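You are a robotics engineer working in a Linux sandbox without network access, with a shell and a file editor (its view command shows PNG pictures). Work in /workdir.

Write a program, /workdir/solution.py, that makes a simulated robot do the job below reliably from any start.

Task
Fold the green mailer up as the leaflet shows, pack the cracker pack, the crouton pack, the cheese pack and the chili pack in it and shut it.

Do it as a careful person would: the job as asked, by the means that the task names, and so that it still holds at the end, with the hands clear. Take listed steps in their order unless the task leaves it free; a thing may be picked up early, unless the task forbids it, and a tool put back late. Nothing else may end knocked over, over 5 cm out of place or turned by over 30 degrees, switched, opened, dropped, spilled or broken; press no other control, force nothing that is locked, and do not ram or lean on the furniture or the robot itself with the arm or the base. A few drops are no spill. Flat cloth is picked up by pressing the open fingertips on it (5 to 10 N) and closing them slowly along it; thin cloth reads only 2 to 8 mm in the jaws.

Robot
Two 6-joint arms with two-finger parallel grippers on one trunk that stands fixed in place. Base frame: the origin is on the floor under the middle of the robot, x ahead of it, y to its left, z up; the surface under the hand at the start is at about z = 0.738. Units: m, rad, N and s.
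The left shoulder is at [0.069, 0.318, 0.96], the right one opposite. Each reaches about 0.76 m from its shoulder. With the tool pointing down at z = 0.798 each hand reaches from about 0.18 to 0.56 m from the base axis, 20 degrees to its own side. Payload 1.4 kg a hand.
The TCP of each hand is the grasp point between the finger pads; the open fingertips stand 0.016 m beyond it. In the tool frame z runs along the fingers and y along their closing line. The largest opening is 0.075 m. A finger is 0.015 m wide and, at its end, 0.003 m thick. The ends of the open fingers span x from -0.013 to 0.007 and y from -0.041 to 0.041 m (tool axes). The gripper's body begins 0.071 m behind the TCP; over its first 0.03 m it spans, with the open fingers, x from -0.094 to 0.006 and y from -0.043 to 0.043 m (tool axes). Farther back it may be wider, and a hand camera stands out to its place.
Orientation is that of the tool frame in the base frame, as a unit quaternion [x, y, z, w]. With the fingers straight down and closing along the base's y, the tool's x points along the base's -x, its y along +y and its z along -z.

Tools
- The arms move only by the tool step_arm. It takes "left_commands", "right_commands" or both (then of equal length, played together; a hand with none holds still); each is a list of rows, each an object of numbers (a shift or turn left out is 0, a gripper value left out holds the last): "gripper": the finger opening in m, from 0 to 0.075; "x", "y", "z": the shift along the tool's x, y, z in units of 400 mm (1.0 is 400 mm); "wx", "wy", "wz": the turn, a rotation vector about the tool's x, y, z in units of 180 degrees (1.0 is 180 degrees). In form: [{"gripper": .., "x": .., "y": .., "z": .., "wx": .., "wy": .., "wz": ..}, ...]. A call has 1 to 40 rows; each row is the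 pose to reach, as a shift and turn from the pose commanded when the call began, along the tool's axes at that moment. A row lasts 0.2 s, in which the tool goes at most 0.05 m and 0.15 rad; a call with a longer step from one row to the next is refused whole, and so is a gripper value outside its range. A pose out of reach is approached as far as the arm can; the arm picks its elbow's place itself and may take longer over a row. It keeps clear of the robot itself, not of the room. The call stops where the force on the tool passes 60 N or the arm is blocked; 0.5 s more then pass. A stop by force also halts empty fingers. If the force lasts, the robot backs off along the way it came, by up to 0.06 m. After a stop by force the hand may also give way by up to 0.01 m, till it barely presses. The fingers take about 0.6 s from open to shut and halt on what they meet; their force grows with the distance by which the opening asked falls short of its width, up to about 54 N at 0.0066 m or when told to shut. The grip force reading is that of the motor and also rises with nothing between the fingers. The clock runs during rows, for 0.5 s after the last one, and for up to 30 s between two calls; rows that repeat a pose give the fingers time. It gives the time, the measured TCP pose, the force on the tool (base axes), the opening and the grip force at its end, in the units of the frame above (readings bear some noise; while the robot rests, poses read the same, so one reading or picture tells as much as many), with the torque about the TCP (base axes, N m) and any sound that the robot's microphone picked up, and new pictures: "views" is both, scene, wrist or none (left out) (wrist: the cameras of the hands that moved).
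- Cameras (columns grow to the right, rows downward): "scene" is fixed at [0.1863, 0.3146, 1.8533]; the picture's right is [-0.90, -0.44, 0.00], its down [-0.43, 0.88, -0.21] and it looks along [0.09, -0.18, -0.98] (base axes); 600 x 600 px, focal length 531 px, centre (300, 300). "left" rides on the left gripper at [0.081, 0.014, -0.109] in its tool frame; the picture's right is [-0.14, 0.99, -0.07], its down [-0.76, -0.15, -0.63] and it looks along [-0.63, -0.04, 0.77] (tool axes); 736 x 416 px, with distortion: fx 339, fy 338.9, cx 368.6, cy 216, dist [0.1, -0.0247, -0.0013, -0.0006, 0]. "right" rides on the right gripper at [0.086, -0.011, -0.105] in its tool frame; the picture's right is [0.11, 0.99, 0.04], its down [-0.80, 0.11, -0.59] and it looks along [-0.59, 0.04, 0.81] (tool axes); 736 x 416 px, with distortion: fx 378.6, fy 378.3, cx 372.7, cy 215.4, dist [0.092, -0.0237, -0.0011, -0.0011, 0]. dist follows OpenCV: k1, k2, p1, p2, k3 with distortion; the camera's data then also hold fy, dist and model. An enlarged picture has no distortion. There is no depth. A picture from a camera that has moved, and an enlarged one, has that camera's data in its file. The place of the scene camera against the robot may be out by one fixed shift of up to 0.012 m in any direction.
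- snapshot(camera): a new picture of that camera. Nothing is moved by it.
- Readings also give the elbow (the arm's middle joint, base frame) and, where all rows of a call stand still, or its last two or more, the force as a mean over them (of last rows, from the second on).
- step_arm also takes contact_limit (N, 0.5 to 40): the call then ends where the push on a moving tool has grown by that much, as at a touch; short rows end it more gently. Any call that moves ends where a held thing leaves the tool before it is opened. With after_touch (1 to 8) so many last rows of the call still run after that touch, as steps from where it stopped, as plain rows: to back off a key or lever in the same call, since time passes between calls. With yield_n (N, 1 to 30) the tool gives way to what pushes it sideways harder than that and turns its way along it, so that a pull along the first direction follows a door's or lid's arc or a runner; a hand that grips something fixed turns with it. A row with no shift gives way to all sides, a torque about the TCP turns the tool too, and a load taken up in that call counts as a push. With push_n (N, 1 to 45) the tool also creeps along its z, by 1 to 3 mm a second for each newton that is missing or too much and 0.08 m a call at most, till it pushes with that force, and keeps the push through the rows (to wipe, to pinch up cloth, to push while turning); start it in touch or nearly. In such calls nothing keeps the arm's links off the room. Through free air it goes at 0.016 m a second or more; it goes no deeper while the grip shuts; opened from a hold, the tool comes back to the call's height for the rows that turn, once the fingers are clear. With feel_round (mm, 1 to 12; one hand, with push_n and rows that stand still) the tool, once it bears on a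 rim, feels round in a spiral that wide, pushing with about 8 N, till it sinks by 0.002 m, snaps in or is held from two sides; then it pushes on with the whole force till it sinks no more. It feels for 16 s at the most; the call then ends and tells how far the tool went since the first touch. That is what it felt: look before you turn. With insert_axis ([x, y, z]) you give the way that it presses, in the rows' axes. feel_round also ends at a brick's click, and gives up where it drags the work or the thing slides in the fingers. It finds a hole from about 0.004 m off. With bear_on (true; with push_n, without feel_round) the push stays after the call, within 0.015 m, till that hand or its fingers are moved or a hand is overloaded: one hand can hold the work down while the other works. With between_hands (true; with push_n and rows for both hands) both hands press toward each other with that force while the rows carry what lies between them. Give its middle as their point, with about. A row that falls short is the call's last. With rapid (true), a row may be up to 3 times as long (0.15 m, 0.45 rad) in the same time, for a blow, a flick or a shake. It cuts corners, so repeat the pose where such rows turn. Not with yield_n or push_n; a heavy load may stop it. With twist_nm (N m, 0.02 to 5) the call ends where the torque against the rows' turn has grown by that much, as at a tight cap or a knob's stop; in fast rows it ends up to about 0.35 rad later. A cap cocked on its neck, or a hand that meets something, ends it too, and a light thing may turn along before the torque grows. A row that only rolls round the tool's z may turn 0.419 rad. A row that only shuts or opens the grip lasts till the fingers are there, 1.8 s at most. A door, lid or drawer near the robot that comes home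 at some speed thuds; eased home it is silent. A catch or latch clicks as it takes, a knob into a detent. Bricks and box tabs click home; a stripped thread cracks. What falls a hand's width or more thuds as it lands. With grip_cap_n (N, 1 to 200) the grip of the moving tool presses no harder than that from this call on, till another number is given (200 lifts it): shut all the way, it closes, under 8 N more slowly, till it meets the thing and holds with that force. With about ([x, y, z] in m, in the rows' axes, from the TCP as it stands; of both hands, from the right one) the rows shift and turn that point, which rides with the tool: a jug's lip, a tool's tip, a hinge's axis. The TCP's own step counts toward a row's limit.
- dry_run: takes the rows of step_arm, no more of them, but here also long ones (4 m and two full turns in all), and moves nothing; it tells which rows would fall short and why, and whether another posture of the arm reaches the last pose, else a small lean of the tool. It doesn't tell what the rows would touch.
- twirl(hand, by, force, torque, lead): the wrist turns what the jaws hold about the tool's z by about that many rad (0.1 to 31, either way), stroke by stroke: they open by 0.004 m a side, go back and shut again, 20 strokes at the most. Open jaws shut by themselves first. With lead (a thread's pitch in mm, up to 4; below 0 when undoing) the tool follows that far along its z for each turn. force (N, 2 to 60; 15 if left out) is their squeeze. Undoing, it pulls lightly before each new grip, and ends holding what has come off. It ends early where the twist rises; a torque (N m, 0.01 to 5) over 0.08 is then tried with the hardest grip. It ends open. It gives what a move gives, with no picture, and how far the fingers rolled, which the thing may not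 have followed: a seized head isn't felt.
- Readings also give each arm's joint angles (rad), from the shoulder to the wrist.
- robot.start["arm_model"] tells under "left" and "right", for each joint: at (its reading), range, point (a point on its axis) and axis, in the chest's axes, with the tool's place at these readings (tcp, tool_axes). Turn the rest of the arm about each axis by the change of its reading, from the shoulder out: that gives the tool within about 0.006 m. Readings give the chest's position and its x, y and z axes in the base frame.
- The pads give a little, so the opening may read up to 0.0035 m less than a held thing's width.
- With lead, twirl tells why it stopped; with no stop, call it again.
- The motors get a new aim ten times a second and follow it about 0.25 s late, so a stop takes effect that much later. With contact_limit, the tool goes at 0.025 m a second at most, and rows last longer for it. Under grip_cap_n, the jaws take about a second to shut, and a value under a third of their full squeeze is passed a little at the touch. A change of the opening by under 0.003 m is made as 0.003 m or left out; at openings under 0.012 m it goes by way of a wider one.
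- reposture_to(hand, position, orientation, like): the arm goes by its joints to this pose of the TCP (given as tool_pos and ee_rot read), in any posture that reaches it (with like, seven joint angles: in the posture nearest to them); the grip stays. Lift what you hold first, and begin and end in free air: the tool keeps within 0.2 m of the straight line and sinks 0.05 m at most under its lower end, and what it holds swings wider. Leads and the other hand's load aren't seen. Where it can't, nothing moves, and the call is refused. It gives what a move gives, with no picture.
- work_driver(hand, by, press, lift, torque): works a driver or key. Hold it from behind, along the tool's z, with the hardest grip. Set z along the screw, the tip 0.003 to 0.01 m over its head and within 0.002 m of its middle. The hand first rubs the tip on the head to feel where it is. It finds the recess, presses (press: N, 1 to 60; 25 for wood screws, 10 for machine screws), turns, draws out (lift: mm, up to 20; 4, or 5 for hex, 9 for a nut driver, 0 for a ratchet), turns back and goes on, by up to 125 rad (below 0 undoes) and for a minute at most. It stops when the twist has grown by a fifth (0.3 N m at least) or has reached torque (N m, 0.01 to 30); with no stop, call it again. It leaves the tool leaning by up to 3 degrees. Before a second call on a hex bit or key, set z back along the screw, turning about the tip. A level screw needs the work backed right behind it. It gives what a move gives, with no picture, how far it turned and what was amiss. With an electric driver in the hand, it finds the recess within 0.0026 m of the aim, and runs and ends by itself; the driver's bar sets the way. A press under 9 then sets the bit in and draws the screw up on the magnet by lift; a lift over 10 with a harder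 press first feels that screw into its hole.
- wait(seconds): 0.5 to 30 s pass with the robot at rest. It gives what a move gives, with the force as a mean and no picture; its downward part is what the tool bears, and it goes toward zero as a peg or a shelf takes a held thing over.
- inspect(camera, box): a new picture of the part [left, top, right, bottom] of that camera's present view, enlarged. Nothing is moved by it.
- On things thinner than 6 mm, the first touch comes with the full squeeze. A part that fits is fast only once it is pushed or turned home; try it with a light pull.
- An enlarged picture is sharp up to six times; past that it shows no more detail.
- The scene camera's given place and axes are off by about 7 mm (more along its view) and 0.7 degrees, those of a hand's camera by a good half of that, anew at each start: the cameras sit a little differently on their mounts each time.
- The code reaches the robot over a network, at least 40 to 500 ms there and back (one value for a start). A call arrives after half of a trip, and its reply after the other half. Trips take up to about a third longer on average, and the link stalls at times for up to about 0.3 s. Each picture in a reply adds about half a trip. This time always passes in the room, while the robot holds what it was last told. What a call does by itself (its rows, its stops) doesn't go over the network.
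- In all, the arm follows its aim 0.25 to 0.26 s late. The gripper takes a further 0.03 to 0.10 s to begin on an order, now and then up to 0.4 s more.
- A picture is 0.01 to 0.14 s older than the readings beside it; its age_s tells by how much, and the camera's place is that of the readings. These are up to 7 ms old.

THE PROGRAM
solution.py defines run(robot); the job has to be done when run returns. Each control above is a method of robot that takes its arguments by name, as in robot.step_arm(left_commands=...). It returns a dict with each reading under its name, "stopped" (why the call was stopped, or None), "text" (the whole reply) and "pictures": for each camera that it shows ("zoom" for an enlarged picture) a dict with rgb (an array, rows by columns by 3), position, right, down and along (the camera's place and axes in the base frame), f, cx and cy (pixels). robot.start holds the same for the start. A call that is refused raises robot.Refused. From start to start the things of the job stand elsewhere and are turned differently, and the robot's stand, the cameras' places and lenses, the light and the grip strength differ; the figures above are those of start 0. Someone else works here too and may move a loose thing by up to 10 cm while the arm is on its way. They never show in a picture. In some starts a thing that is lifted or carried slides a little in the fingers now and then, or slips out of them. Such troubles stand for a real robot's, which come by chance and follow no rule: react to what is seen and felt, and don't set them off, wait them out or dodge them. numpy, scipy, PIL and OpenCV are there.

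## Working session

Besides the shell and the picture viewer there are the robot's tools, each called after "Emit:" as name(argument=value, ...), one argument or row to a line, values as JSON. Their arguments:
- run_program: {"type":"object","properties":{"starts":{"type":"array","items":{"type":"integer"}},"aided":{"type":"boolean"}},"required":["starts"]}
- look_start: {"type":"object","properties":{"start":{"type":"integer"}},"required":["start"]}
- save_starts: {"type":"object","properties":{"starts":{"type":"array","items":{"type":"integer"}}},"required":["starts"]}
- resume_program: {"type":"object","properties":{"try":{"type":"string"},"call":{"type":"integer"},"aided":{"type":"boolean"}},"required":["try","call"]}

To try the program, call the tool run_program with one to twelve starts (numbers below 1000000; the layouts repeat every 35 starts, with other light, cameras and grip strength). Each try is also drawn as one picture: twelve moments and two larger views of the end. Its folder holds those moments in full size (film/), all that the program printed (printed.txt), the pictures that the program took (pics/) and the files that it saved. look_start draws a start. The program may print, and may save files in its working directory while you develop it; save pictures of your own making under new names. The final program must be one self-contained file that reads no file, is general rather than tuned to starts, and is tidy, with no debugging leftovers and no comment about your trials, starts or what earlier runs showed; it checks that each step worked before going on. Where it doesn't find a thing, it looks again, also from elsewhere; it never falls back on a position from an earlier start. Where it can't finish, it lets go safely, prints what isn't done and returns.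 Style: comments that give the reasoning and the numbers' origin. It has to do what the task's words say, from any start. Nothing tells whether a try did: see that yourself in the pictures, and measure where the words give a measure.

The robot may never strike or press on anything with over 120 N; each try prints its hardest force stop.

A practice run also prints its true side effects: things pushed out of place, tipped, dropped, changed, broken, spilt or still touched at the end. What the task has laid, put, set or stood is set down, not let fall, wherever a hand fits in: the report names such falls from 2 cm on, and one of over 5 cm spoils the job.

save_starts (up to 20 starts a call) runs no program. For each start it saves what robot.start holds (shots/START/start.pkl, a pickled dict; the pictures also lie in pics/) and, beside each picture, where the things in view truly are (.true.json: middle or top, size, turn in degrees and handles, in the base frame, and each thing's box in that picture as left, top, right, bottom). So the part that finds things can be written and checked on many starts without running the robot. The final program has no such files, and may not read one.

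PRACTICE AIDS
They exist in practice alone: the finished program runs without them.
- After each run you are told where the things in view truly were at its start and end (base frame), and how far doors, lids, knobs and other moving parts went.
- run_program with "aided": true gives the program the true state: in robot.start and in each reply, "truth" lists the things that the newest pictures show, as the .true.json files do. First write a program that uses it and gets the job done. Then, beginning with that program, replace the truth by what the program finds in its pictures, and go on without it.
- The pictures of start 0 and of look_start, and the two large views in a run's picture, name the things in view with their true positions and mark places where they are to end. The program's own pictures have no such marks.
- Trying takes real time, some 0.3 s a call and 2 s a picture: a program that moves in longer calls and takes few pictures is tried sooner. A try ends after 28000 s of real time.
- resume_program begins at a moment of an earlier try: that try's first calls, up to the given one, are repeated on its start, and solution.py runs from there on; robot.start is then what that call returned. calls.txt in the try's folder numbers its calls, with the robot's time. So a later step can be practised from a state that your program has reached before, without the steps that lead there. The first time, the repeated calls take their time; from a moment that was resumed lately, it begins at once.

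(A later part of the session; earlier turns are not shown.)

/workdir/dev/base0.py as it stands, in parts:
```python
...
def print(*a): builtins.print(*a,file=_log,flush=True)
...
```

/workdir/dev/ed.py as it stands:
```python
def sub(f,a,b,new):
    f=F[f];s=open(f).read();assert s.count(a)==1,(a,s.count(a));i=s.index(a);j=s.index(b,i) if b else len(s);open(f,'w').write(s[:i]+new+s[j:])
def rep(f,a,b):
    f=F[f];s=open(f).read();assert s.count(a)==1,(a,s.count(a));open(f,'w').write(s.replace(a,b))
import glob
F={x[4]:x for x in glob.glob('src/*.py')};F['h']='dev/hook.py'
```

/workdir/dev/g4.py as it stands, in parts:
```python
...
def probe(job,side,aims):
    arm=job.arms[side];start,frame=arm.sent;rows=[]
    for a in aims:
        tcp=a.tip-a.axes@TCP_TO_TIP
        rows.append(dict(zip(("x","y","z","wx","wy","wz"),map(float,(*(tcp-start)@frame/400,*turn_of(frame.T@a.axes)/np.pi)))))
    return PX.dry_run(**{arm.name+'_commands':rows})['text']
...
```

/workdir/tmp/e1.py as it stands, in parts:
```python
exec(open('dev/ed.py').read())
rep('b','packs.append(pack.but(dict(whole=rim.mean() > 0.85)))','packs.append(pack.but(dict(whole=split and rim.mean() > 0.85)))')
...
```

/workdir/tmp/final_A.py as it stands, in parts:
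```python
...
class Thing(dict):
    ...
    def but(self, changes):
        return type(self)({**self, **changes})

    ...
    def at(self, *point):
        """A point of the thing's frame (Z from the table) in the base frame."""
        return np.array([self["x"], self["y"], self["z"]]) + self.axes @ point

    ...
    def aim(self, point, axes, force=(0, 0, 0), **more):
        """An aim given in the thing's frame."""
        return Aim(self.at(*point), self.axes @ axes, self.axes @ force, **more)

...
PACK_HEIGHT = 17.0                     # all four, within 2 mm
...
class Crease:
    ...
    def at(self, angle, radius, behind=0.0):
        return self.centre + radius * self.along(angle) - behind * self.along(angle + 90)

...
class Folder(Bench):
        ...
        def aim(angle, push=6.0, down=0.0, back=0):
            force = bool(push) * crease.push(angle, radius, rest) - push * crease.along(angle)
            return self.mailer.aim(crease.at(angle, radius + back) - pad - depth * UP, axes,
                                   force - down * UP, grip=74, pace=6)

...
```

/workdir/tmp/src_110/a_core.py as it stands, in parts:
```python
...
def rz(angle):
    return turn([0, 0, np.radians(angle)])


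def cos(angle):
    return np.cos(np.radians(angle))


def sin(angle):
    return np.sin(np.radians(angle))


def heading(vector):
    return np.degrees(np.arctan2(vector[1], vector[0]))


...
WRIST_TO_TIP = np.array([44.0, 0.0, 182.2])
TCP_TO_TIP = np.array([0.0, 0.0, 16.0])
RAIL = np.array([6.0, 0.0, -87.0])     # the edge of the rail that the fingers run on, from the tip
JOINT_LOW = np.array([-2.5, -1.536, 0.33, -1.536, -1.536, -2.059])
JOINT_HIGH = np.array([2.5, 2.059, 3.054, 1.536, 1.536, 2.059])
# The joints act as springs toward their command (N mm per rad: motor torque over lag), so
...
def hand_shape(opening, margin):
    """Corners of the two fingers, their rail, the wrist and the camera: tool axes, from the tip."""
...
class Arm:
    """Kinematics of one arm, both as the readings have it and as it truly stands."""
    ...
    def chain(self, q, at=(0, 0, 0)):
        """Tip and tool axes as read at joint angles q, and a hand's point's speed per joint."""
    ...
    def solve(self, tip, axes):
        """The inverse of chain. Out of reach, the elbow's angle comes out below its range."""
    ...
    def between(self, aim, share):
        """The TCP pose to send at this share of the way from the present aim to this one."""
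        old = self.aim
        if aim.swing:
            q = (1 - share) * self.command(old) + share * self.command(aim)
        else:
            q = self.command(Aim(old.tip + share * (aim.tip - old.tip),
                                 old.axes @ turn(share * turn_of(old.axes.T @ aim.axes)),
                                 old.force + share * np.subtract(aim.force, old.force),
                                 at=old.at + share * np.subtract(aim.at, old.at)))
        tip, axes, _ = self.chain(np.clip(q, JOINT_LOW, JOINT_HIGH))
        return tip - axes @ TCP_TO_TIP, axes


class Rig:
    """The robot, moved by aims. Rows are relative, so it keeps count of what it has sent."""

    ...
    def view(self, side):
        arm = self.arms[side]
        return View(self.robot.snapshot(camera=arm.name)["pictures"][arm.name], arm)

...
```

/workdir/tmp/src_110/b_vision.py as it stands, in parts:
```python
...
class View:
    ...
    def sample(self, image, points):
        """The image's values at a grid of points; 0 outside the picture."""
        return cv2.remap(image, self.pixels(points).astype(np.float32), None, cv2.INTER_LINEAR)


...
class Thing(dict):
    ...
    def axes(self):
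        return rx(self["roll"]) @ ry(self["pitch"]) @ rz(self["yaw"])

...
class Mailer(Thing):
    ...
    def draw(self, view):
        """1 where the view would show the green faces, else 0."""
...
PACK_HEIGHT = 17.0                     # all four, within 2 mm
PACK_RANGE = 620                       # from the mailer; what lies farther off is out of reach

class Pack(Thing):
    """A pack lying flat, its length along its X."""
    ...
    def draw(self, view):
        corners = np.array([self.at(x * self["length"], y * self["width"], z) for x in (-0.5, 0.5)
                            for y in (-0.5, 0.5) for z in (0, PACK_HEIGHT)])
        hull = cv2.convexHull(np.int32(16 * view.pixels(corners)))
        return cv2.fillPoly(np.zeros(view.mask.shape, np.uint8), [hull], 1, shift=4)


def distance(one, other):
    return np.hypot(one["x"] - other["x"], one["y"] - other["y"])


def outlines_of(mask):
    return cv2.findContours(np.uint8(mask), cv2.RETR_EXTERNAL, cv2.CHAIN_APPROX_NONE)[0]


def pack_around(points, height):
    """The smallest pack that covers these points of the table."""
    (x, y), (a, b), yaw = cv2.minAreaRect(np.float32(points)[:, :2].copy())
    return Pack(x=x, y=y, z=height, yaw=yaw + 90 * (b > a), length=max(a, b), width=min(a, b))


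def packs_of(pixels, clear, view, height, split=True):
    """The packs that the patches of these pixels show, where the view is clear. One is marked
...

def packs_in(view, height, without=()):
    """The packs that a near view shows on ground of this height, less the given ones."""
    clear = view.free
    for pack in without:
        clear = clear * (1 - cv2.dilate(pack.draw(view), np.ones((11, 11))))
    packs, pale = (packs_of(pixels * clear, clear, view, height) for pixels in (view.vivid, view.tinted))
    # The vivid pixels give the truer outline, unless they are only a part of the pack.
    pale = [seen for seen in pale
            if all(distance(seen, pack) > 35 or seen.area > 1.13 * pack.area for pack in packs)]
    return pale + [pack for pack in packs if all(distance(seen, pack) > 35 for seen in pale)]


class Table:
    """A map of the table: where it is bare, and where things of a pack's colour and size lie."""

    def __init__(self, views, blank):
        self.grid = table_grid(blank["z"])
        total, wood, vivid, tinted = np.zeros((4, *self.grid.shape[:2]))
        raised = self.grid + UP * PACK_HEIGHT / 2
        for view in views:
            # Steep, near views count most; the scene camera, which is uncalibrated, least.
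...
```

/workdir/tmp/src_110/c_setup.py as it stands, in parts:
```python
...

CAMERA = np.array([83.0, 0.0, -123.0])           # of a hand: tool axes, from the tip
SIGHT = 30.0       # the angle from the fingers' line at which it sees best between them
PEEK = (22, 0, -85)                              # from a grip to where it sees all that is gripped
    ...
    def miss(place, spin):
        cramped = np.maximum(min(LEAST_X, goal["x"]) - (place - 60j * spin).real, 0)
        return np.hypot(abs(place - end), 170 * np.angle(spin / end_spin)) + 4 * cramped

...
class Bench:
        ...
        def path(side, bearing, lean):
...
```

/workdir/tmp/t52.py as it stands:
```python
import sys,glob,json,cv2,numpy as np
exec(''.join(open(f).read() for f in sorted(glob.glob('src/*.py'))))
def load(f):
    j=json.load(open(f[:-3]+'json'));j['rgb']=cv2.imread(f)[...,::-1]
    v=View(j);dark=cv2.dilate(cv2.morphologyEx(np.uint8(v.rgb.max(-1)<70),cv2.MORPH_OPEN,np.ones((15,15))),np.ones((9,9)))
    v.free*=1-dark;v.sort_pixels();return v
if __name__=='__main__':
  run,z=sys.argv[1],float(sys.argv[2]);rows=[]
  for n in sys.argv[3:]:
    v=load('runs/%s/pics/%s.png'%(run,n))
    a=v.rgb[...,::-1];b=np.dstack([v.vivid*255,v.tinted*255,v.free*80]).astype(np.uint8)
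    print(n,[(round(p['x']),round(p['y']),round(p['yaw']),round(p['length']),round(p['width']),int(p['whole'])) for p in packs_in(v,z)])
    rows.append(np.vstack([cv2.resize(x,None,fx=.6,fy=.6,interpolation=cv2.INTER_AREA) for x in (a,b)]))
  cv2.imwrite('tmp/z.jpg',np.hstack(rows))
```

```bash
cd /workdir && cp tmp/final_A.py solution.py && cat > tmp/t53.py <<'E'
import pickle,re,sys
exec(open('src/a_core.py').read())
np.set_printoptions(precision=0,suppress=True,linewidth=200)
out=pickle.load(open('runs/111_start57/probe.pkl','rb'))
S=[]
for side,poses,text in out:
    m=re.search(r'\(row (\d+): ([^;]*)',text)
    if text.startswith('refused'): continue
    if m and 'body' not in m[2]: n=int(m[1])-1;hit=False
    else: n=int(m[1])-1 if m else 40;hit=bool(m)
    for i,(t,x) in enumerate(poses[:n+hit]): S.append((side,t+x@TCP_TO_TIP,x,i==n,i==n-1 and hit))
print(len(out),len(S),sum(s[3] for s in S))
pickle.dump(S,open('tmp/S.pkl','wb'))
k=0
for side,t,x,hit,_ in S:
    if hit:
        k+=1
        if k%3: continue
        f=np.array([1,-side,1]);q=Arm(side).solve(t,x)
        print(side,'tip',t*f,'cam',(t+x@(83,0,-123))*f,'wrist',(t-x@WRIST_TO_TIP)*f,'head',round(heading(x[:,0]*f)),'lean',round(np.degrees(np.arcsin(-x[2,0]))),np.degrees(q))
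E
python3 tmp/t53.py
```

```text
252 6928 193
-1 tip [ 65. 569. 754.] cam [106. 455. 840.] wrist [ 75. 548. 940.] head -71 lean 21 [ 87.  13. 146.   2.  -8. -21.]
-1 tip [104. 571. 754.] cam [145. 457. 840.] wrist [114. 550. 940.] head -71 lean 21 [ 78.  15. 144.   4. -11. -30.]
-1 tip [ 81. 493. 753.] cam [-38. 490. 842.] wrist [ 63. 492. 940.] head -179 lean 19 [ 89.   6. 153.  19.  19.  88.]
-1 tip [ 49. 496. 754.] cam [-70. 493. 843.] wrist [ 31. 494. 940.] head -179 lean 19 [ 98.   8. 151.  23.  19.  98.]
-1 tip [140. 496. 753.] cam [ 21. 492. 841.] wrist [122. 494. 939.] head -179 lean 19 [ 72.   7. 152.  14.  18.  70.]
-1 tip [172. 434. 752.] cam [153. 353. 875.] wrist [185. 476. 934.] head -104 lean 0 [ 55.  12. 148.  20.  -1. -21.]
-1 tip [126. 465. 753.] cam [107. 384. 876.] wrist [139. 507. 935.] head -104 lean 0 [ 69.  13. 146.  21.  -1.  -7.]
-1 tip [ 92. 499. 753.] cam [184. 420. 839.] wrist [110. 484. 939.] head -41 lean 21 [ 75.   4. 156.  11. -19. -63.]
-1 tip [ 34. 536. 755.] cam [126. 457. 840.] wrist [ 53. 521. 940.] head -41 lean 21 [ 92.   9. 151.   6. -15. -45.]
-1 tip [159. 490. 752.] cam [209. 487. 892.] wrist [ 71. 494. 918.] head -3 lean -14 [ 87.  13. 154.  13.  14. -91.]
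-1 tip [  6. 493. 754.] cam [ 56. 490. 894.] wrist [-81. 496. 920.] head -3 lean -14 [126.  21. 140.  28.  11. -51.]
-1 tip [ 25. 490. 754.] cam [ 76. 488. 894.] wrist [-62. 494. 920.] head -3 lean -14 [122.  20. 143.  26.  12. -54.]
-1 tip [111. 556. 754.] cam [ 67. 444. 841.] wrist [106. 535. 940.] head -112 lean 20 [ 79.  12. 148.   0.   3.  11.]
-1 tip [221. 561. 752.] cam [177. 449. 839.] wrist [215. 540. 939.] head -112 lean 20 [ 57.  20. 137.   4.  -4. -10.]
-1 tip [183. 562. 753.] cam [139. 450. 840.] wrist [177. 541. 939.] head -112 lean 20 [ 64.  17. 141.   2.  -2.  -4.]
-1 tip [147. 454. 752.] cam [ 83. 404. 876.] wrist [184. 481. 934.] head -143 lean -1 [ 55.  13. 147.  20.  -1.  18.]
-1 tip [217. 459. 752.] cam [296. 367. 838.] wrist [233. 443. 938.] head -50 lean 21 [ 39.  13. 145.  22. -21. -91.]
-1 tip [225. 451. 751.] cam [304. 359. 837.] wrist [241. 435. 937.] head -50 lean 21 [ 37.  13. 145.  23. -20. -94.]
-1 tip [166. 493. 752.] cam [245. 401. 838.] wrist [182. 477. 938.] head -50 lean 21 [ 55.  10. 149.  15. -20. -74.]
-1 tip [  9. 472. 754.] cam [ 52. 447. 894.] wrist [-65. 519. 920.] head -32 lean -14 [120.  24. 136.  33.   6. -28.]
-1 tip [ 20. 474. 754.] cam [ 63. 448. 894.] wrist [-54. 521. 920.] head -32 lean -14 [117.  23. 137.  32.   7. -30.]
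-1 tip [204. 461. 752.] cam [ 88. 435. 840.] wrist [186. 456. 938.] head -168 lean 19 [ 51.   6. 156.   3.  12.  37.]
-1 tip [ 10. 498. 755.] cam [-106.  472.  844.] wrist [ -7. 492. 941.] head -168 lean 19 [109.   9. 150.  24.  19.  97.]
-1 tip [ 29. 486. 754.] cam [ 46. 404. 877.] wrist [ 24. 528. 937.] head -79 lean 0 [ 99.  14. 144.  21.  -1.  -1.]
-1 tip [100. 453. 753.] cam [117. 371. 875.] wrist [ 94. 495. 935.] head -79 lean 0 [ 80.   9. 152.  19.  -1. -20.]
-1 tip [ 15. 570. 755.] cam [ -0. 451. 842.] wrist [ 15. 548. 941.] head -98 lean 20 [100.  13. 145.   2.   5.  17.]
-1 tip [ 18. 570. 755.] cam [  3. 450. 842.] wrist [ 18. 548. 941.] head -98 lean 20 [100.  13. 145.   2.   5.  17.]
-1 tip [ 82. 538. 773.] cam [ 67. 418. 859.] wrist [ 82. 516. 959.] head -98 lean 20 [ 84.   3. 152.   5.  -0.   2.]
-1 tip [ 49. 528. 754.] cam [-35. 443. 842.] wrist [ 37. 512. 941.] head -136 lean 20 [ 96.   8. 152.   7.  15.  50.]
-1 tip [157. 529. 753.] cam [ 73. 444. 841.] wrist [145. 513. 939.] head -135 lean 20 [ 68.  10. 150.   1.   7.  22.]
-1 tip [165. 531. 753.] cam [ 81. 446. 840.] wrist [152. 515. 939.] head -135 lean 20 [ 67.  11. 149.   1.   7.  21.]
-1 tip [122. 478. 753.] cam [187. 423. 875.] wrist [ 92. 506. 935.] head -41 lean 1 [ 81.  11. 149.  20.  -1. -58.]
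-1 tip [190. 479. 752.] cam [254. 424. 874.] wrist [159. 507. 935.] head -41 lean 1 [ 65.  14. 145.  21.  -1. -74.]
1 tip [ 76. 500. 754.] cam [182. 440. 839.] wrist [ 97. 489. 940.] head -30 lean 21 [-79.   5. 155.  13.  20.  70.]
1 tip [101. 499. 753.] cam [206. 439. 839.] wrist [122. 488. 939.] head -30 lean 21 [-72.   7. 153.  16.  20.  77.]
1 tip [ 78. 500. 754.] cam [183. 440. 839.] wrist [ 98. 489. 939.] head -30 lean 21 [-78.   5. 155.  13.  20.  70.]
1 tip [ 92. 480. 753.] cam [158. 427. 875.] wrist [ 61. 508. 936.] head -40 lean 1 [-90.  10. 150.  20.   1.  50.]
1 tip [ 54. 480. 754.] cam [120. 426. 875.] wrist [ 23. 507. 936.] head -40 lean 1 [-100.   11.  149.   20.    1.   40.]
1 tip [140. 527. 753.] cam [ 27. 443. 800.] wrist [ 80. 480. 924.] head -144 lean 38 [-84.   6. 165. -19. -26. -41.]
1 tip [122. 527. 753.] cam [  9. 442. 800.] wrist [ 62. 479. 925.] head -144 lean 38 [-89.   6. 164. -16. -29. -46.]
1 tip [ 87. 530. 754.] cam [-26. 445. 801.] wrist [ 27. 482. 925.] head -144 lean 38 [-100.    7.  161.   -8.  -33.  -58.]
1 tip [ 57. 491. 754.] cam [-21. 467. 878.] wrist [101. 503. 935.] head -164 lean -1 [-78.  10. 150.  20.   1. -62.]
1 tip [ 71. 494. 753.] cam [ -6. 470. 878.] wrist [116. 506. 935.] head -164 lean -1 [-75.  12. 148.  20.   1. -58.]
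1 tip [ 96. 495. 753.] cam [-21. 472. 842.] wrist [ 78. 490. 940.] head -169 lean 19 [-85.   5. 155.  14. -18. -73.]
1 tip [180. 498. 752.] cam [ 63. 475. 841.] wrist [162. 493. 939.] head -169 lean 19 [-62.   9. 151.   7. -15. -50.]
1 tip [ 67. 567. 754.] cam [ 43. 449. 841.] wrist [ 65. 545. 940.] head -103 lean 20 [-89.  12. 147.   1.  -3. -11.]
1 tip [119. 570. 754.] cam [ 95. 452. 840.] wrist [117. 549. 940.] head -102 lean 20 [-77.  14. 145.   1.   1.   0.]
1 tip [105. 530. 772.] cam [ 81. 412. 859.] wrist [103. 508. 959.] head -102 lean 20 [-78.   2. 153.   5.   1.  -1.]
1 tip [ 52. 473. 754.] cam [ 34. 392. 877.] wrist [ 65. 515. 936.] head -104 lean 0 [-89.  12. 148.  20.   1. -13.]
1 tip [ 66. 491. 754.] cam [ -8. 457. 878.] wrist [109. 508. 935.] head -156 lean -1 [-77.  12. 148.  20.   1. -53.]
1 tip [ 10. 487. 754.] cam [-64. 453. 878.] wrist [ 53. 505. 936.] head -156 lean -1 [-92.  10. 150.  20.   1. -68.]
1 tip [ 97. 502. 753.] cam [197. 434. 839.] wrist [117. 489. 939.] head -34 lean 21 [-73.   6. 154.  14.  20.  71.]
1 tip [ 16. 526. 755.] cam [116. 458. 840.] wrist [ 36. 513. 941.] head -34 lean 21 [-96.   8. 152.   6.  16.  48.]
1 tip [ 36. 527. 754.] cam [137. 459. 840.] wrist [ 56. 514. 940.] head -34 lean 21 [-91.   8. 152.   8.  17.  53.]
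1 tip [116. 480. 753.] cam [ 58. 422. 876.] wrist [150. 510. 935.] head -136 lean 0 [-67.  14. 145.  21.   1. -22.]
1 tip [ 93. 485. 753.] cam [ 64. 407. 876.] wrist [112. 525. 935.] head -112 lean 0 [-77.  14. 144.  21.   1.  -9.]
1 tip [141. 451. 752.] cam [111. 373. 875.] wrist [160. 491. 934.] head -112 lean 0 [-62.  12. 148.  20.   1.   6.]
1 tip [ 60. 541. 754.] cam [-14. 447. 842.] wrist [ 50. 524. 941.] head -129 lean 20 [-93.   9. 150.   5. -12. -40.]
1 tip [112. 539. 753.] cam [ 38. 445. 841.] wrist [102. 522. 940.] head -129 lean 20 [-79.   9. 151.   2.  -8. -27.]
1 tip [ 50. 540. 754.] cam [-24. 446. 842.] wrist [ 40. 522. 941.] head -129 lean 20 [-95.   9. 150.   5. -13. -42.]
1 tip [169. 555. 753.] cam [111. 450. 840.] wrist [161. 535. 939.] head -119 lean 20 [-67.  15. 144.   1.  -1.  -6.]
1 tip [130. 535. 772.] cam [ 72. 429. 859.] wrist [122. 515. 958.] head -119 lean 20 [-74.   4. 150.   6.  -4. -13.]
1 tip [ 33. 534. 773.] cam [-24. 429. 861.] wrist [ 26. 515. 960.] head -119 lean 20 [-99.   3. 151.  10. -11. -37.]
1 tip [ 72. 454. 753.] cam [102. 414. 893.] wrist [ 22. 527. 919.] head -55 lean -14 [-99.  21. 141.  31.  -6.  25.]
```

```bash
cd /workdir && cat > tmp/t54.py <<'E'
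import pickle,re,sys
exec(open('src/a_core.py').read())
np.set_printoptions(precision=0,suppress=True,linewidth=200)
S=pickle.load(open('tmp/S.pkl','rb'))
T=np.array([s[1] for s in S]);X=np.array([s[2] for s in S]);H=np.array([s[3] for s in S]);B=np.array([s[4] for s in S])
def gap(p,W=420,C=160):
    w=T+X@np.array(p,float);return np.hypot(np.maximum(w[:,0]-C,0),np.maximum(abs(w[:,1])-W,0))
P=[(83,0,-123),(0,0,-110),(-60,0,-95)]
G=np.array([gap(p) for p in P]).T
for r in product((35,40,45),(50,60,70,75,80),(50,65,75,80)):
    m=(G-r).min(1)
    if (m[H]>0).sum()<3: print(r,(m[H]>0).sum(),np.percentile(m[H],(0,10,50,90,100)),(m[~H]<0).sum())
body=np.vstack(hand_shape(75,0)[2:])
m=np.min([gap(p) for p in body],0);print(np.percentile(m[H],(0,10,50,90,100)))
for k in(10,20,30): print(k,(m[H]>k).sum(),(m[~H]<=k).sum())
E
python3 tmp/t54.py; grep -n CHEST src/*.py | cut -c1-150
```

```text
(40, 75, 80) 0 [-60. -40. -14.  -4.  -0.] 1244
(40, 80, 75) 1 [-65. -40. -15.  -4.   0.] 1327
(40, 80, 80) 0 [-65. -40. -15.  -6.  -0.] 1341
(45, 75, 80) 0 [-60. -45. -17.  -5.  -2.] 1420
(45, 80, 75) 1 [-65. -45. -19.  -6.   0.] 1494
(45, 80, 80) 0 [-65. -45. -19.  -8.  -3.] 1508
[ 0.  0.  0. 12. 28.]
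10 29 1152
20 5 1677
30 0 2284
src/c_setup.py:8:CHEST = 160        # how far the robot's chest reaches ahead
src/c_setup.py:50:        allowed = ((finger.real > CHEST + 70) & (depth_of < table.leaflet - 60)
src/c_setup.py:216:            room = min(arm.margin(*aims), (nearest - CHEST - 10) / 150, 0.15)
src/c_setup.py:287:                    and (aim.tip + aim.axes @ CAMERA)[0] > CHEST + 40
src/d_fold.py:176:        tilt = np.clip((CHEST + 60 - self.mailer.at(*crease.at(rest, radius))[0]) / 1.5, 0, 9)
```

```bash
cd /workdir && python3 - <<'E'
import glob,json,numpy as np,cv2
fs=sorted(glob.glob('runs/110_start57/pics/*_left.json'),key=lambda f:int(f.split('/')[-1].split('_')[0]))
for f in fs[12:19]+fs[-19:-13]:
    j=json.load(open(f));p=np.array(j['position'])*1000;print(f[-14:],p.round(),round(np.hypot(p[0]-60,p[1]-300)))
ims=[cv2.resize(cv2.imread(f[:-4]+'png'),(552,312)) for f in (fs[9],fs[-17],fs[-16])]
cv2.imwrite('tmp/z.jpg',np.hstack(ims))
E
cat > tmp/t55.py <<'E'
import glob,pickle,zlib,numpy as np
seen={}
for f in glob.glob('runs/*/tb_1.pkz'):
    n=int(f.split('start')[1].split('/')[0])
    if n in seen: continue
    T=pickle.loads(zlib.decompress(open(f,'rb').read()))['T'];seen[n]=[(np.hypot(t['centre'][0]*1000-60,abs(t['centre'][1])*1000-300),n,k[:3],round(t['centre'][0]*1000),round(t['centre'][1]*1000)) for k,t in T.items() if k.endswith('pack') and 'centre' in t]
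A=sorted(x for v in seen.values() for x in v);print(len(seen),len(glob.glob('runs/*/tb_*.pkz')))
print([(round(a[0]),)+a[1:] for a in A[:14]]);print([(round(a[0]),)+a[1:] for a in A[-8:]])
E
python3 tmp/t55.py; df -h /workdir | tail -1
```

```text
/061_left.json [ 200.  268. 1063.] 143
/069_left.json [394. 256. 914.] 337
/078_left.json [304. 645. 945.] 423
/080_left.json [248. 420. 915.] 222
/127_left.json [394. 254. 918.] 337
/208_left.json [ 199.  269. 1058.] 143
/220_left.json [ 200.  268. 1058.] 144
/515_left.json [ 203.  264. 1058.] 147
/563_left.json [ 202.  266. 1059.] 146
/596_left.json [ 200.  266. 1058.] 144
/600_left.json [ -7. 492. 976.] 203
/609_left.json [ 54. 394. 948.] 94
/618_left.json [ 54. 394. 949.] 94
45 57
[(174, 110, 'che', 233, -315), (174, 145, 'che', 233, -315), (213, 114, 'cra', 268, 344), (213, 149, 'cra', 268, 344), (214, 123, 'cro', 243, 411), (218, 59, 'chi', 253, 402), (221, 22, 'cra', 99, 518), (221, 57, 'cra', 99, 518), (233, 55, 'che', 289, -258), (234, 63, 'che', 290, -255), (236, 115, 'chi', 295, -275), (236, 150, 'chi', 295, -275), (240, 58, 'che', 293, -243), (242, 63, 'cro', 285, -388)]
[(635, 188, 'chi', 653, -73), (644, 116, 'cra', 679, 123), (644, 151, 'cra', 679, 123), (649, 143, 'cra', 674, 510), (656, 64, 'che', 684, -99), (675, 122, 'cro', 719, 445), (675, 157, 'cro', 719, 445), (697, 124, 'cro', 757, 303)]
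/dev/vda        252G   13G   70G  15% /
```

View /workdir/tmp/z.jpg

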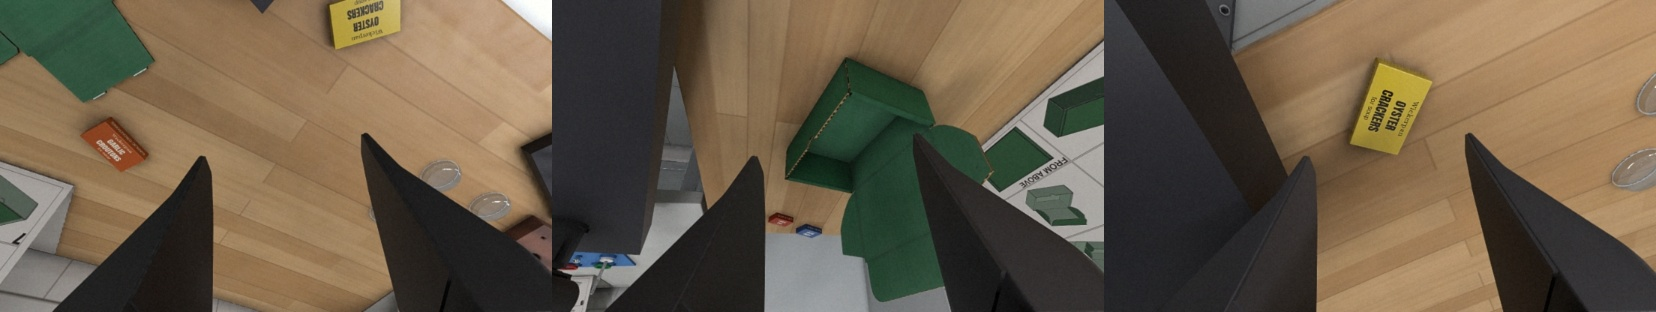

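```bash
cd /workdir && cat > tmp/t56.py <<'E'
import sys,pickle;sys.path.insert(0,'tmp')
from t52 import *
D=[]
for r in sorted(glob.glob('runs/110_*')+glob.glob('runs/108_*')+glob.glob('runs/105_*'))[int(sys.argv[1])::2]:
    import zlib,os
    if not os.path.exists(r+'/tb_1.pkz'): continue
    d=pickle.loads(zlib.decompress(open(r+'/tb_1.pkz','rb').read()));z=d['blank']['z'];t=d['T'].get('cracker pack')
    if not t: continue
    c=np.array(t['centre'])*1000
    fs=sorted(glob.glob(r+'/pics/*t.png'),key=lambda f:int(f.split('/')[-1].split('_')[0]))
    for f in fs[2:]:
        j=json.load(open(f[:-3]+'json'));n=int(f.split('/')[-1].split('_')[0])
        if n<100 and n>48: D.append((f,z,c,t['yaw'],sorted(np.array(t['size'])*1000)[::-1]))
pickle.dump(D,open('tmp/D%s.pkl'%sys.argv[1],'wb'));print(len(D))
E
python3 tmp/t56.py 0; python3 tmp/t56.py 1; cat > tmp/t57.py <<'E'
import sys,pickle;sys.path.insert(0,'tmp')
from t52 import *
def ink(v):
    rgb=cv2.GaussianBlur(v.rgb.astype(np.float32),(0,0),0.7)+10
    paper=cv2.morphologyEx(rgb,cv2.MORPH_CLOSE,np.ones((11,11)))
    return np.uint8((rgb[...,0]<0.6*paper[...,0])&(paper[...,1]>1.25*paper[...,2])&(paper[...,0]>0.9*paper[...,1]))*v.free
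rows=[]
for f in ['110_start64/pics/093_left','110_start64/pics/098_left','110_start64/pics/055_left','110_start58/pics/054_left','110_start57/pics/609_left','110_start58/pics/051_left']:
    v=load('runs/'+f+'.png');a=v.rgb[...,::-1].copy();a[ink(v)>0]=(255,0,255);rows.append(cv2.resize(a,None,fx=.75,fy=.75,interpolation=cv2.INTER_AREA))
cv2.imwrite('tmp/z.jpg',np.vstack([np.hstack(rows[:3]),np.hstack(rows[3:])]))
E
python3 tmp/t57.py
```

```text
243
255
```

View /workdir/tmp/z.jpg

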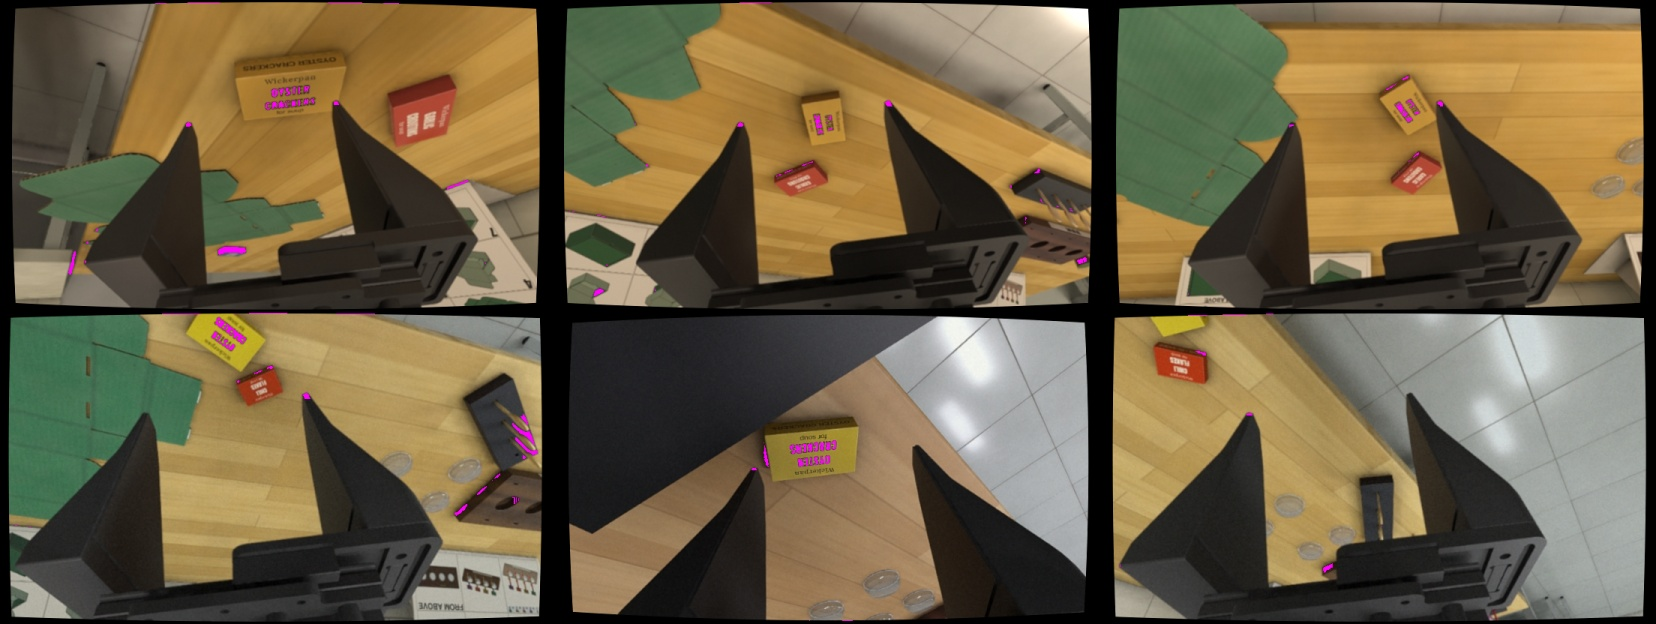

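```bash
cd /workdir && cat > tmp/t58.py <<'E'
import sys,pickle;sys.path.insert(0,'tmp')
from t52 import *
np.set_printoptions(precision=2,suppress=True,linewidth=200)
def ink(v):
    rgb=cv2.GaussianBlur(v.rgb.astype(np.float32),(0,0),0.7)+10
    paper=cv2.morphologyEx(rgb,cv2.MORPH_CLOSE,np.ones((11,11)))
    return np.uint8((rgb[...,0]<0.6*paper[...,0])&(paper[...,1]>1.25*paper[...,2])&(paper[...,0]>0.9*paper[...,1]))*v.free
def prints(v,z):
    x,y=np.meshgrid(*[np.arange(-350,350.)]*2)
    grid=np.dstack([x+v.position[0],y+v.position[1],0*x+z+PACK_HEIGHT])
    m=v.sample(ink(v),grid);c=cv2.morphologyEx(m,cv2.MORPH_CLOSE,cv2.getStructuringElement(cv2.MORPH_ELLIPSE,(7,7)))
    c=cv2.morphologyEx(c,cv2.MORPH_OPEN,cv2.getStructuringElement(cv2.MORPH_ELLIPSE,(5,5)))
    for o in outlines_of(c):
        p=pack_around(grid[o[:,0,1],o[:,0,0]],z)
        if p['width']>12 and p['length']>25:
            p['fill']=cv2.contourArea(o)/p.area;P=cv2.fillPoly(0*m,[o],1)>0;p['ink']=m[P].mean()
            d=p.but(dict(length=70,width=45)).draw(v)>0
            p['wood']=(v.wood|ink(v))[d].mean();yield p
R=[]
for f,z,c,yaw,size in pickle.load(open('tmp/D%s.pkl'%sys.argv[1],'rb')):
    v=load(f);ps=list(prints(v,z));near=np.linalg.norm(v.position[:2]-c[:2])<330
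    cs=[p for p in packs_in(v,z) if np.hypot(p['x']-c[0],p['y']-c[1])<40] if near else []
    R.append((f,[dict(p) for p in ps],[dict(p) for p in cs],c,yaw,size,v.position))
pickle.dump(R,open('tmp/R%s.pkl'%sys.argv[1],'wb'))
E
export OMP_NUM_THREADS=1; (python3 tmp/t58.py 0 & python3 tmp/t58.py 1; wait); cat > tmp/t59.py <<'E'
import pickle,numpy as np
np.set_printoptions(precision=2,suppress=True,linewidth=200)
R=sum((pickle.load(open('tmp/R%d.pkl'%k,'rb')) for k in(0,1)),[])
T={0:[],1:[]};F=[];miss={0:0,1:0}
for f,ps,cs,c,yaw,size,pos in R:
    near=int(pos[2]<1000);got=0
    for p in ps:
        if np.hypot(p['x']-c[0],p['y']-c[1])<40:
            if cs and cs[0]['whole']:
                q=cs[0];a=np.radians(q['yaw']);d=np.array([p['x']-q['x'],p['y']-q['y']]);got=1
                T[near].append([p['length'],p['width'],size[0]/p['length'],size[1]/p['length'],abs(d@(np.cos(a),np.sin(a))),abs(d@(-np.sin(a),np.cos(a))),abs((p['yaw']-q['yaw']+90)%180-90),p['fill'],p['ink'],p['wood']])
        else: F.append((f[5:].replace('/pics',''),np.array([p[k] for k in('x','y','length','width','fill','ink','wood')])))
    miss[near]+=bool(cs and cs[0]['whole'] and not got)
for k in T: print(k,len(T[k]),'missed',miss[k]);print(np.percentile(T[k],(0,5,50,95,100),axis=0))
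print(len(F))
for f,x in F:
    if 33<x[2]<55 and 17<x[3]<36 and x[6]>.6: print(f,x)
E
python3 tmp/t59.py
```

```text
0 0 missed 27Traceback (most recent call last):
  File "/workdir/tmp/t59.py", line 14, in <module>
    for k in T: print(k,len(T[k]),'missed',miss[k]);print(np.percentile(T[k],(0,5,50,95,100),axis=0))
                                                          ~~~~~~~~~~~~~^^^^^^^^^^^^^^^^^^^^^^^^^^^^^
    return _quantile_unchecked(
        a, q, axis, out, overwrite_input, method, keepdims, weights)
    return _ureduce(a,
                    func=_quantile_ureduce_func,
    ...<5 lines>...
                    overwrite_input=overwrite_input,
                    method=method)
    r = func(a, **kwargs)
    result = _quantile(arr,
                       quantiles=q,
    ...<2 lines>...
                       out=out,
                       weights=wgt)
    slices_having_nans = np.isnan(arr[-1, ...])
                                  ~~~^^^^^^^^^
IndexError: index -1 is out of bounds for axis 0 with size 0
```

```bash
cd /workdir && sed -i 's/print(np.percentile(T\[k\],(0,5,50,95,100),axis=0))/T[k] and print(np.percentile(T[k],(0,5,50,95,100),axis=0))/' tmp/t59.py && sed -i 's/MORPH_ELLIPSE,(7,7)/MORPH_ELLIPSE,(11,11)/' tmp/t58.py && export OMP_NUM_THREADS=1; (python3 tmp/t58.py 0 & python3 tmp/t58.py 1; wait); python3 tmp/t59.py
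```

```text
0 18 missed 9
[[29.03 12.88  1.95  1.26  0.05  0.16  0.    0.43  0.37  0.88]
 [32.04 19.13  1.97  1.26  0.08  0.18  0.06  0.45  0.37  0.93]
 [35.39 21.97  2.1   1.35  0.49  1.39  1.66  0.73  0.48  1.  ]
 [39.91 24.2   2.31  1.47  3.52  3.67 16.1   0.75  0.59  1.  ]
 [40.45 24.28  2.58  1.65 10.1  11.07 29.33  0.76  0.74  1.  ]]
1 30 missed 12
[[31.39 19.65  1.82  1.16  0.    0.14  0.01  0.42  0.17  0.99]
 [34.52 21.14  1.83  1.18  0.03  0.17  0.04  0.69  0.19  1.  ]
 [37.44 22.63  2.01  1.28  0.64  1.22  1.31  0.73  0.32  1.  ]
 [41.46 25.51  2.17  1.39  2.27  2.07  4.06  0.75  0.48  1.  ]
 [42.37 28.    2.36  1.5   2.33  2.39  7.26  0.76  0.49  1.  ]]
8
105_start114/051_left.png [286.38 398.77  35.36  20.14   0.43   0.41   0.99]
110_start61/050_left.png [152.48 669.27  41.47  24.81   0.74   0.5    1.  ]
110_start63/050_left.png [314.63 376.77  37.3   22.02   0.74   0.46   1.  ]
105_start119/061_right.png [458.12 -18.63  36.45  22.2    0.51   0.57   1.  ]
110_start56/050_left.png [429.5  753.3   38.    19.     0.78   0.86   0.78]
```

```bash
cd /workdir && cat > tmp/t60.py <<'E'
import sys,pickle;sys.path.insert(0,'tmp')
from t52 import *
R=sum((pickle.load(open('tmp/R%d.pkl'%k,'rb')) for k in(0,1)),[])
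ims=[]
for f,ps,cs,c,yaw,size,pos in R:
    if cs and cs[0]['whole']:
        got=any(np.hypot(p['x']-c[0],p['y']-c[1])<40 and p['fill']>.65 for p in ps)
        if got and len(ims)>2: continue
        v=load(f);q=Pack(cs[0]);x,y=np.meshgrid(np.arange(-50,50,.5),np.arange(35,-35,-.5))
        g=q.at(0,0,PACK_HEIGHT)+np.dstack([x,y,0*x])@q.axes.T
        ims.append(v.sample(v.rgb,g)[...,::-1])
ims=(ims+[0*ims[0]]*8)[:28]
cv2.imwrite('tmp/z.jpg',np.vstack([np.hstack(ims[i:i+7]) for i in range(0,28,7)]))
E
python3 tmp/t60.py
```

```text
(no output)
```

View /workdir/tmp/z.jpg

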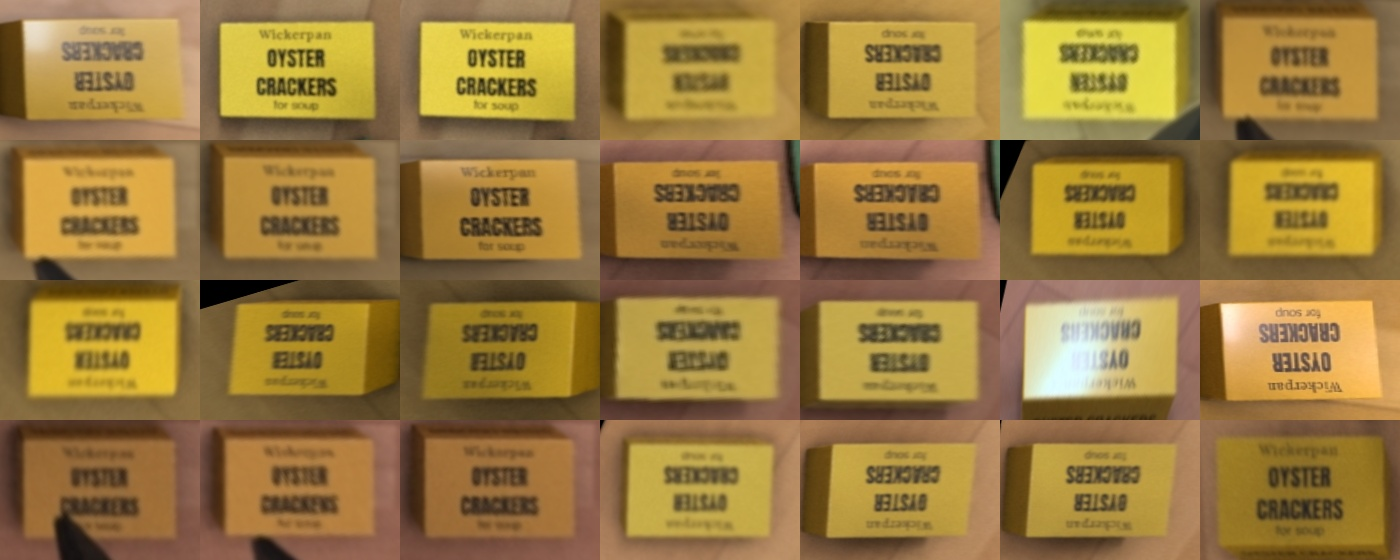

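```bash
cd /workdir && cat > dev/e111.py <<'E'
exec(open('dev/ed.py').read())
# --- swing past the shoulder
rep('a','''RAIL = np.array([6.0, 0.0, -87.0])     # the edge of the rail that the fingers run on, from the tip
''','''RAIL = np.array([6.0, 0.0, -87.0])     # the edge of the rail that the fingers run on, from the tip
CAMERA = np.array([83.0, 0.0, -123.0])           # of a hand: tool axes, from the tip
''')
rep('c','''CAMERA = np.array([83.0, 0.0, -123.0])           # of a hand: tool axes, from the tip
''','')
rep('a','''        tip, axes, _ = self.chain(np.clip(q, JOINT_LOW, JOINT_HIGH))
        return tip''','''        tip, axes, _ = self.chain(np.clip(q, JOINT_LOW, JOINT_HIGH))
        # The robot stops a camera that comes within 95 mm of the shoulder's axis, so it goes round.
        out = (tip + axes @ CAMERA - self.shoulder) * (1, 1, 0)
        if aim.swing and share < 1:
            tip += out * max(110 / np.linalg.norm(out) - 1, 0)
        return tip''')
# --- print
sub('b','def packs_in(view','class Table:','''def printed_packs(view, height):
    """The cracker pack, whose yellow may be the very colour of the wood, as its print shows it.

    Its four dark lines, measured in pictures, are matched with the view as seen from above."""
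    def square(reach):
        x, y = np.meshgrid(*[np.arange(-reach, reach + 1, 2.0)] * 2)
        return np.dstack([x, y, 0 * x])

    grid, found = square(340) + (*view.position[:2], height + PACK_HEIGHT), []
    red = view.sample(cv2.GaussianBlur(np.float32(view.rgb[..., 0]), (0, 0), 1), grid)
    ink = 1 - (red + 10) / (cv2.morphologyEx(red, cv2.MORPH_CLOSE, np.ones((9, 9))) + 10)
    ink = cv2.GaussianBlur(ink * view.sample(view.free, grid), (0, 0), 0.7)
    for yaw in range(0, 360, 4):
        x, y, _ = np.moveaxis(square(24) @ rz(yaw), -1, 0)
        lines = sum(tone * np.clip(min(a, 99) - abs(x), 0, 2) * np.clip(b - abs(y - middle), 0, 2)
                    for middle, a, b, tone in PRINT_LINES)
        _, score, _, (column, row) = cv2.minMaxLoc(
            cv2.matchTemplate(ink, np.float32(lines), cv2.TM_CCOEFF_NORMED))
        found.append((score, yaw, *grid[row + 12, column + 12, :2]))
    score, yaw, x, y = max(found)
    return [Pack(x=x, y=y, z=height, yaw=yaw, length=75, width=48, whole=True, score=score)] * (score > 0.5)


def packs_in(view, height, without=()):
    """The packs that a near view shows on ground of this height, less the given ones."""
    clear = view.free
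    for pack in without:
        clear = clear * (1 - cv2.dilate(pack.draw(view), np.ones((11, 11))))
    packs, pale = (packs_of(pixels * clear, clear, view, height) for pixels in (view.vivid, view.tinted))
    # The vivid pixels give the truer outline, unless they are only a part of the pack.
    pale = [seen for seen in pale
            if all(distance(seen, pack) > 35 or seen.area > 1.13 * pack.area for pack in packs)]
    return pale + [pack for pack in packs if all(distance(seen, pack) > 35 for seen in pale)]


''')
rep('b','''PACK_RANGE = 620 ''','''PRINT_LINES = ((17.5, 19, 3, 0.3), (5.7, 15.5, 6, 1), (-8.3, 20.5, 6, 1), (-17.5, 12.5, 3, 0.3))
PACK_RANGE = 620 ''')
E
python3 dev/e111.py && cat > tmp/t61.py <<'E'
import sys,pickle,time;sys.path.insert(0,'tmp')
from t52 import *
R=pickle.load(open('tmp/R%s.pkl'%sys.argv[1],'rb'));D=pickle.load(open('tmp/D%s.pkl'%sys.argv[1],'rb'));O=[];t=0
for (f,ps,cs,c,yaw,size,pos),d in zip(R,D):
    v=load(f);t-=time.time();ps=[dict(p) for p in printed_packs(v,d[1])];t+=time.time();O.append((f,ps,cs,c,yaw,size,pos))
pickle.dump(O,open('tmp/O%s.pkl'%sys.argv[1],'wb'));print(t/len(R))
E
cat > tmp/t62.py <<'E'
import pickle,numpy as np
np.set_printoptions(precision=2,suppress=True,linewidth=200)
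R=sum((pickle.load(open('tmp/O%d.pkl'%k,'rb')) for k in(0,1)),[])
T={0:[],1:[]};F=[];miss={0:[],1:[]}
for f,ps,cs,c,yaw,size,pos in R:
    near=int(pos[2]<1000);got=0
    for p in ps:
        if np.hypot(p['x']-c[0],p['y']-c[1])<60:
            if 'start64' in f: print(f[-12:],round(p.get('score',0),2),end=';')
            if cs and cs[0]['whole']:
                q=cs[0];a=np.radians(p['yaw']);d=np.array([p['x']-q['x'],p['y']-q['y']]);got=1
                T[near].append([p.get('score',0),(d@(np.cos(a),np.sin(a))),(d@(-np.sin(a),np.cos(a))),((p['yaw']-q['yaw']+90)%180-90),q['length']*q['width']])
        else: F.append((round(p.get('score',0),2),f[5:].replace('/pics',''),round(p['x']),round(p['y'])))
    if cs and cs[0]['whole'] and not got: miss[near].append(f)
for k in T: print(k,len(T[k]),'missed',miss[k]);T[k] and print(np.percentile(T[k],(0,5,25,50,95,100),axis=0))
print(len(F),sorted(F)[::-1][:14])
E
export OMP_NUM_THREADS=1; (python3 tmp/t61.py 0 & python3 tmp/t61.py 1; wait); python3 tmp/t62.py
```

```text
0.09243090358781225
0.09171812581081017
059_left.png 1.0;0 0 missed ['runs/105_start124/pics/054_left.png', 'runs/105_start142/pics/052_left.png', 'runs/105_start142/pics/055_left.png', 'runs/108_start140/pics/052_left.png', 'runs/108_start144/pics/051_left.png', 'runs/108_start144/pics/054_left.png', 'runs/108_start147/pics/052_left.png', 'runs/110_start55/pics/051_left.png', 'runs/110_start55/pics/054_left.png', 'runs/110_start55/pics/057_left.png', 'runs/110_start63/pics/053_left.png', 'runs/105_start113/pics/053_right.png', 'runs/105_start113/pics/056_right.png', 'runs/105_start113/pics/063_right.png', 'runs/105_start121/pics/052_right.png', 'runs/105_start121/pics/055_right.png', 'runs/105_start121/pics/059_right.png', 'runs/105_start146/pics/053_left.png',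 'runs/105_start146/pics/056_left.png', 'runs/108_start148/pics/053_right.png', 'runs/108_start148/pics/056_right.png', 'runs/108_start148/pics/064_right.png', 'runs/108_start150/pics/055_left.png', 'runs/110_start22/pics/050_left.png', 'runs/110_start56/pics/054_right.png', 'runs/110_start56/pics/061_right.png', 'runs/110_start62/pics/055_left.png']
1 0 missed ['runs/105_start110/pics/065_left.png', 'runs/105_start114/pics/065_left.png', 'runs/105_start114/pics/082_left.png', 'runs/105_start118/pics/068_left.png', 'runs/105_start120/pics/070_right.png', 'runs/105_start124/pics/069_left.png', 'runs/105_start142/pics/072_left.png', 'runs/108_start140/pics/078_left.png', 'runs/108_start144/pics/069_left.png', 'runs/108_start144/pics/095_left.png', 'runs/108_start147/pics/075_left.png', 'runs/108_start149/pics/065_left.png', 'runs/108_start149/pics/082_left.png', 'runs/108_start151/pics/071_left.png', 'runs/108_start153/pics/065_left.png', 'runs/110_start188/pics/070_left.png', 'runs/110_start55/pics/074_left.png', 'runs/110_start59/pics/077_right.png', 'runs/110_start61/pics/076_left.png', 'runs/110_start63/pics/064_left.png', 'runs/110_start63/pics/068_left.png', 'runs/110_start63/pics/082_left.png', 'runs/105_start113/pics/084_right.png', 'runs/105_start116/pics/070_left.png', 'runs/105_start119/pics/064_right.png', 'runs/105_start119/pics/082_right.png', 'runs/105_start121/pics/065_right.png', 'runs/105_start121/pics/073_right.png', 'runs/105_start141/pics/076_right.png', 'runs/105_start146/pics/080_left.png', 'runs/105_start146/pics/089_left.png', 'runs/108_start143/pics/076_left.png', 'runs/108_start145/pics/064_left.png', 'runs/108_start145/pics/067_left.png', 'runs/108_start150/pics/075_left.png', 'runs/108_start150/pics/084_left.png', 'runs/108_start152/pics/066_left.png',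 'runs/108_start157/pics/064_right.png', 'runs/110_start22/pics/076_left.png', 'runs/110_start56/pics/068_right.png', 'runs/110_start60/pics/070_left.png', 'runs/110_start62/pics/071_left.png']
492 [(1.0, '110_start64/098_left.png', 269, 268), (1.0, '110_start64/096_left.png', 353, 197), (1.0, '110_start64/093_left.png', 361, 555), (1.0, '110_start64/090_right.png', 239, -302), (1.0, '110_start64/087_right.png', 405, -236), (1.0, '110_start64/085_right.png', 478, -603), (1.0, '110_start64/081_right.png', 542, -409), (1.0, '110_start64/077_left.png', 391, -24), (1.0, '110_start64/074_left.png', 493, 112), (1.0, '110_start64/072_left.png', 573, 144), (1.0, '110_start64/067_right.png', 761, -209), (1.0, '110_start64/063_right.png', 450, -366), (1.0, '110_start64/062_left.png', 293, 106), (1.0, '110_start64/060_right.png', 482, -674)]
```

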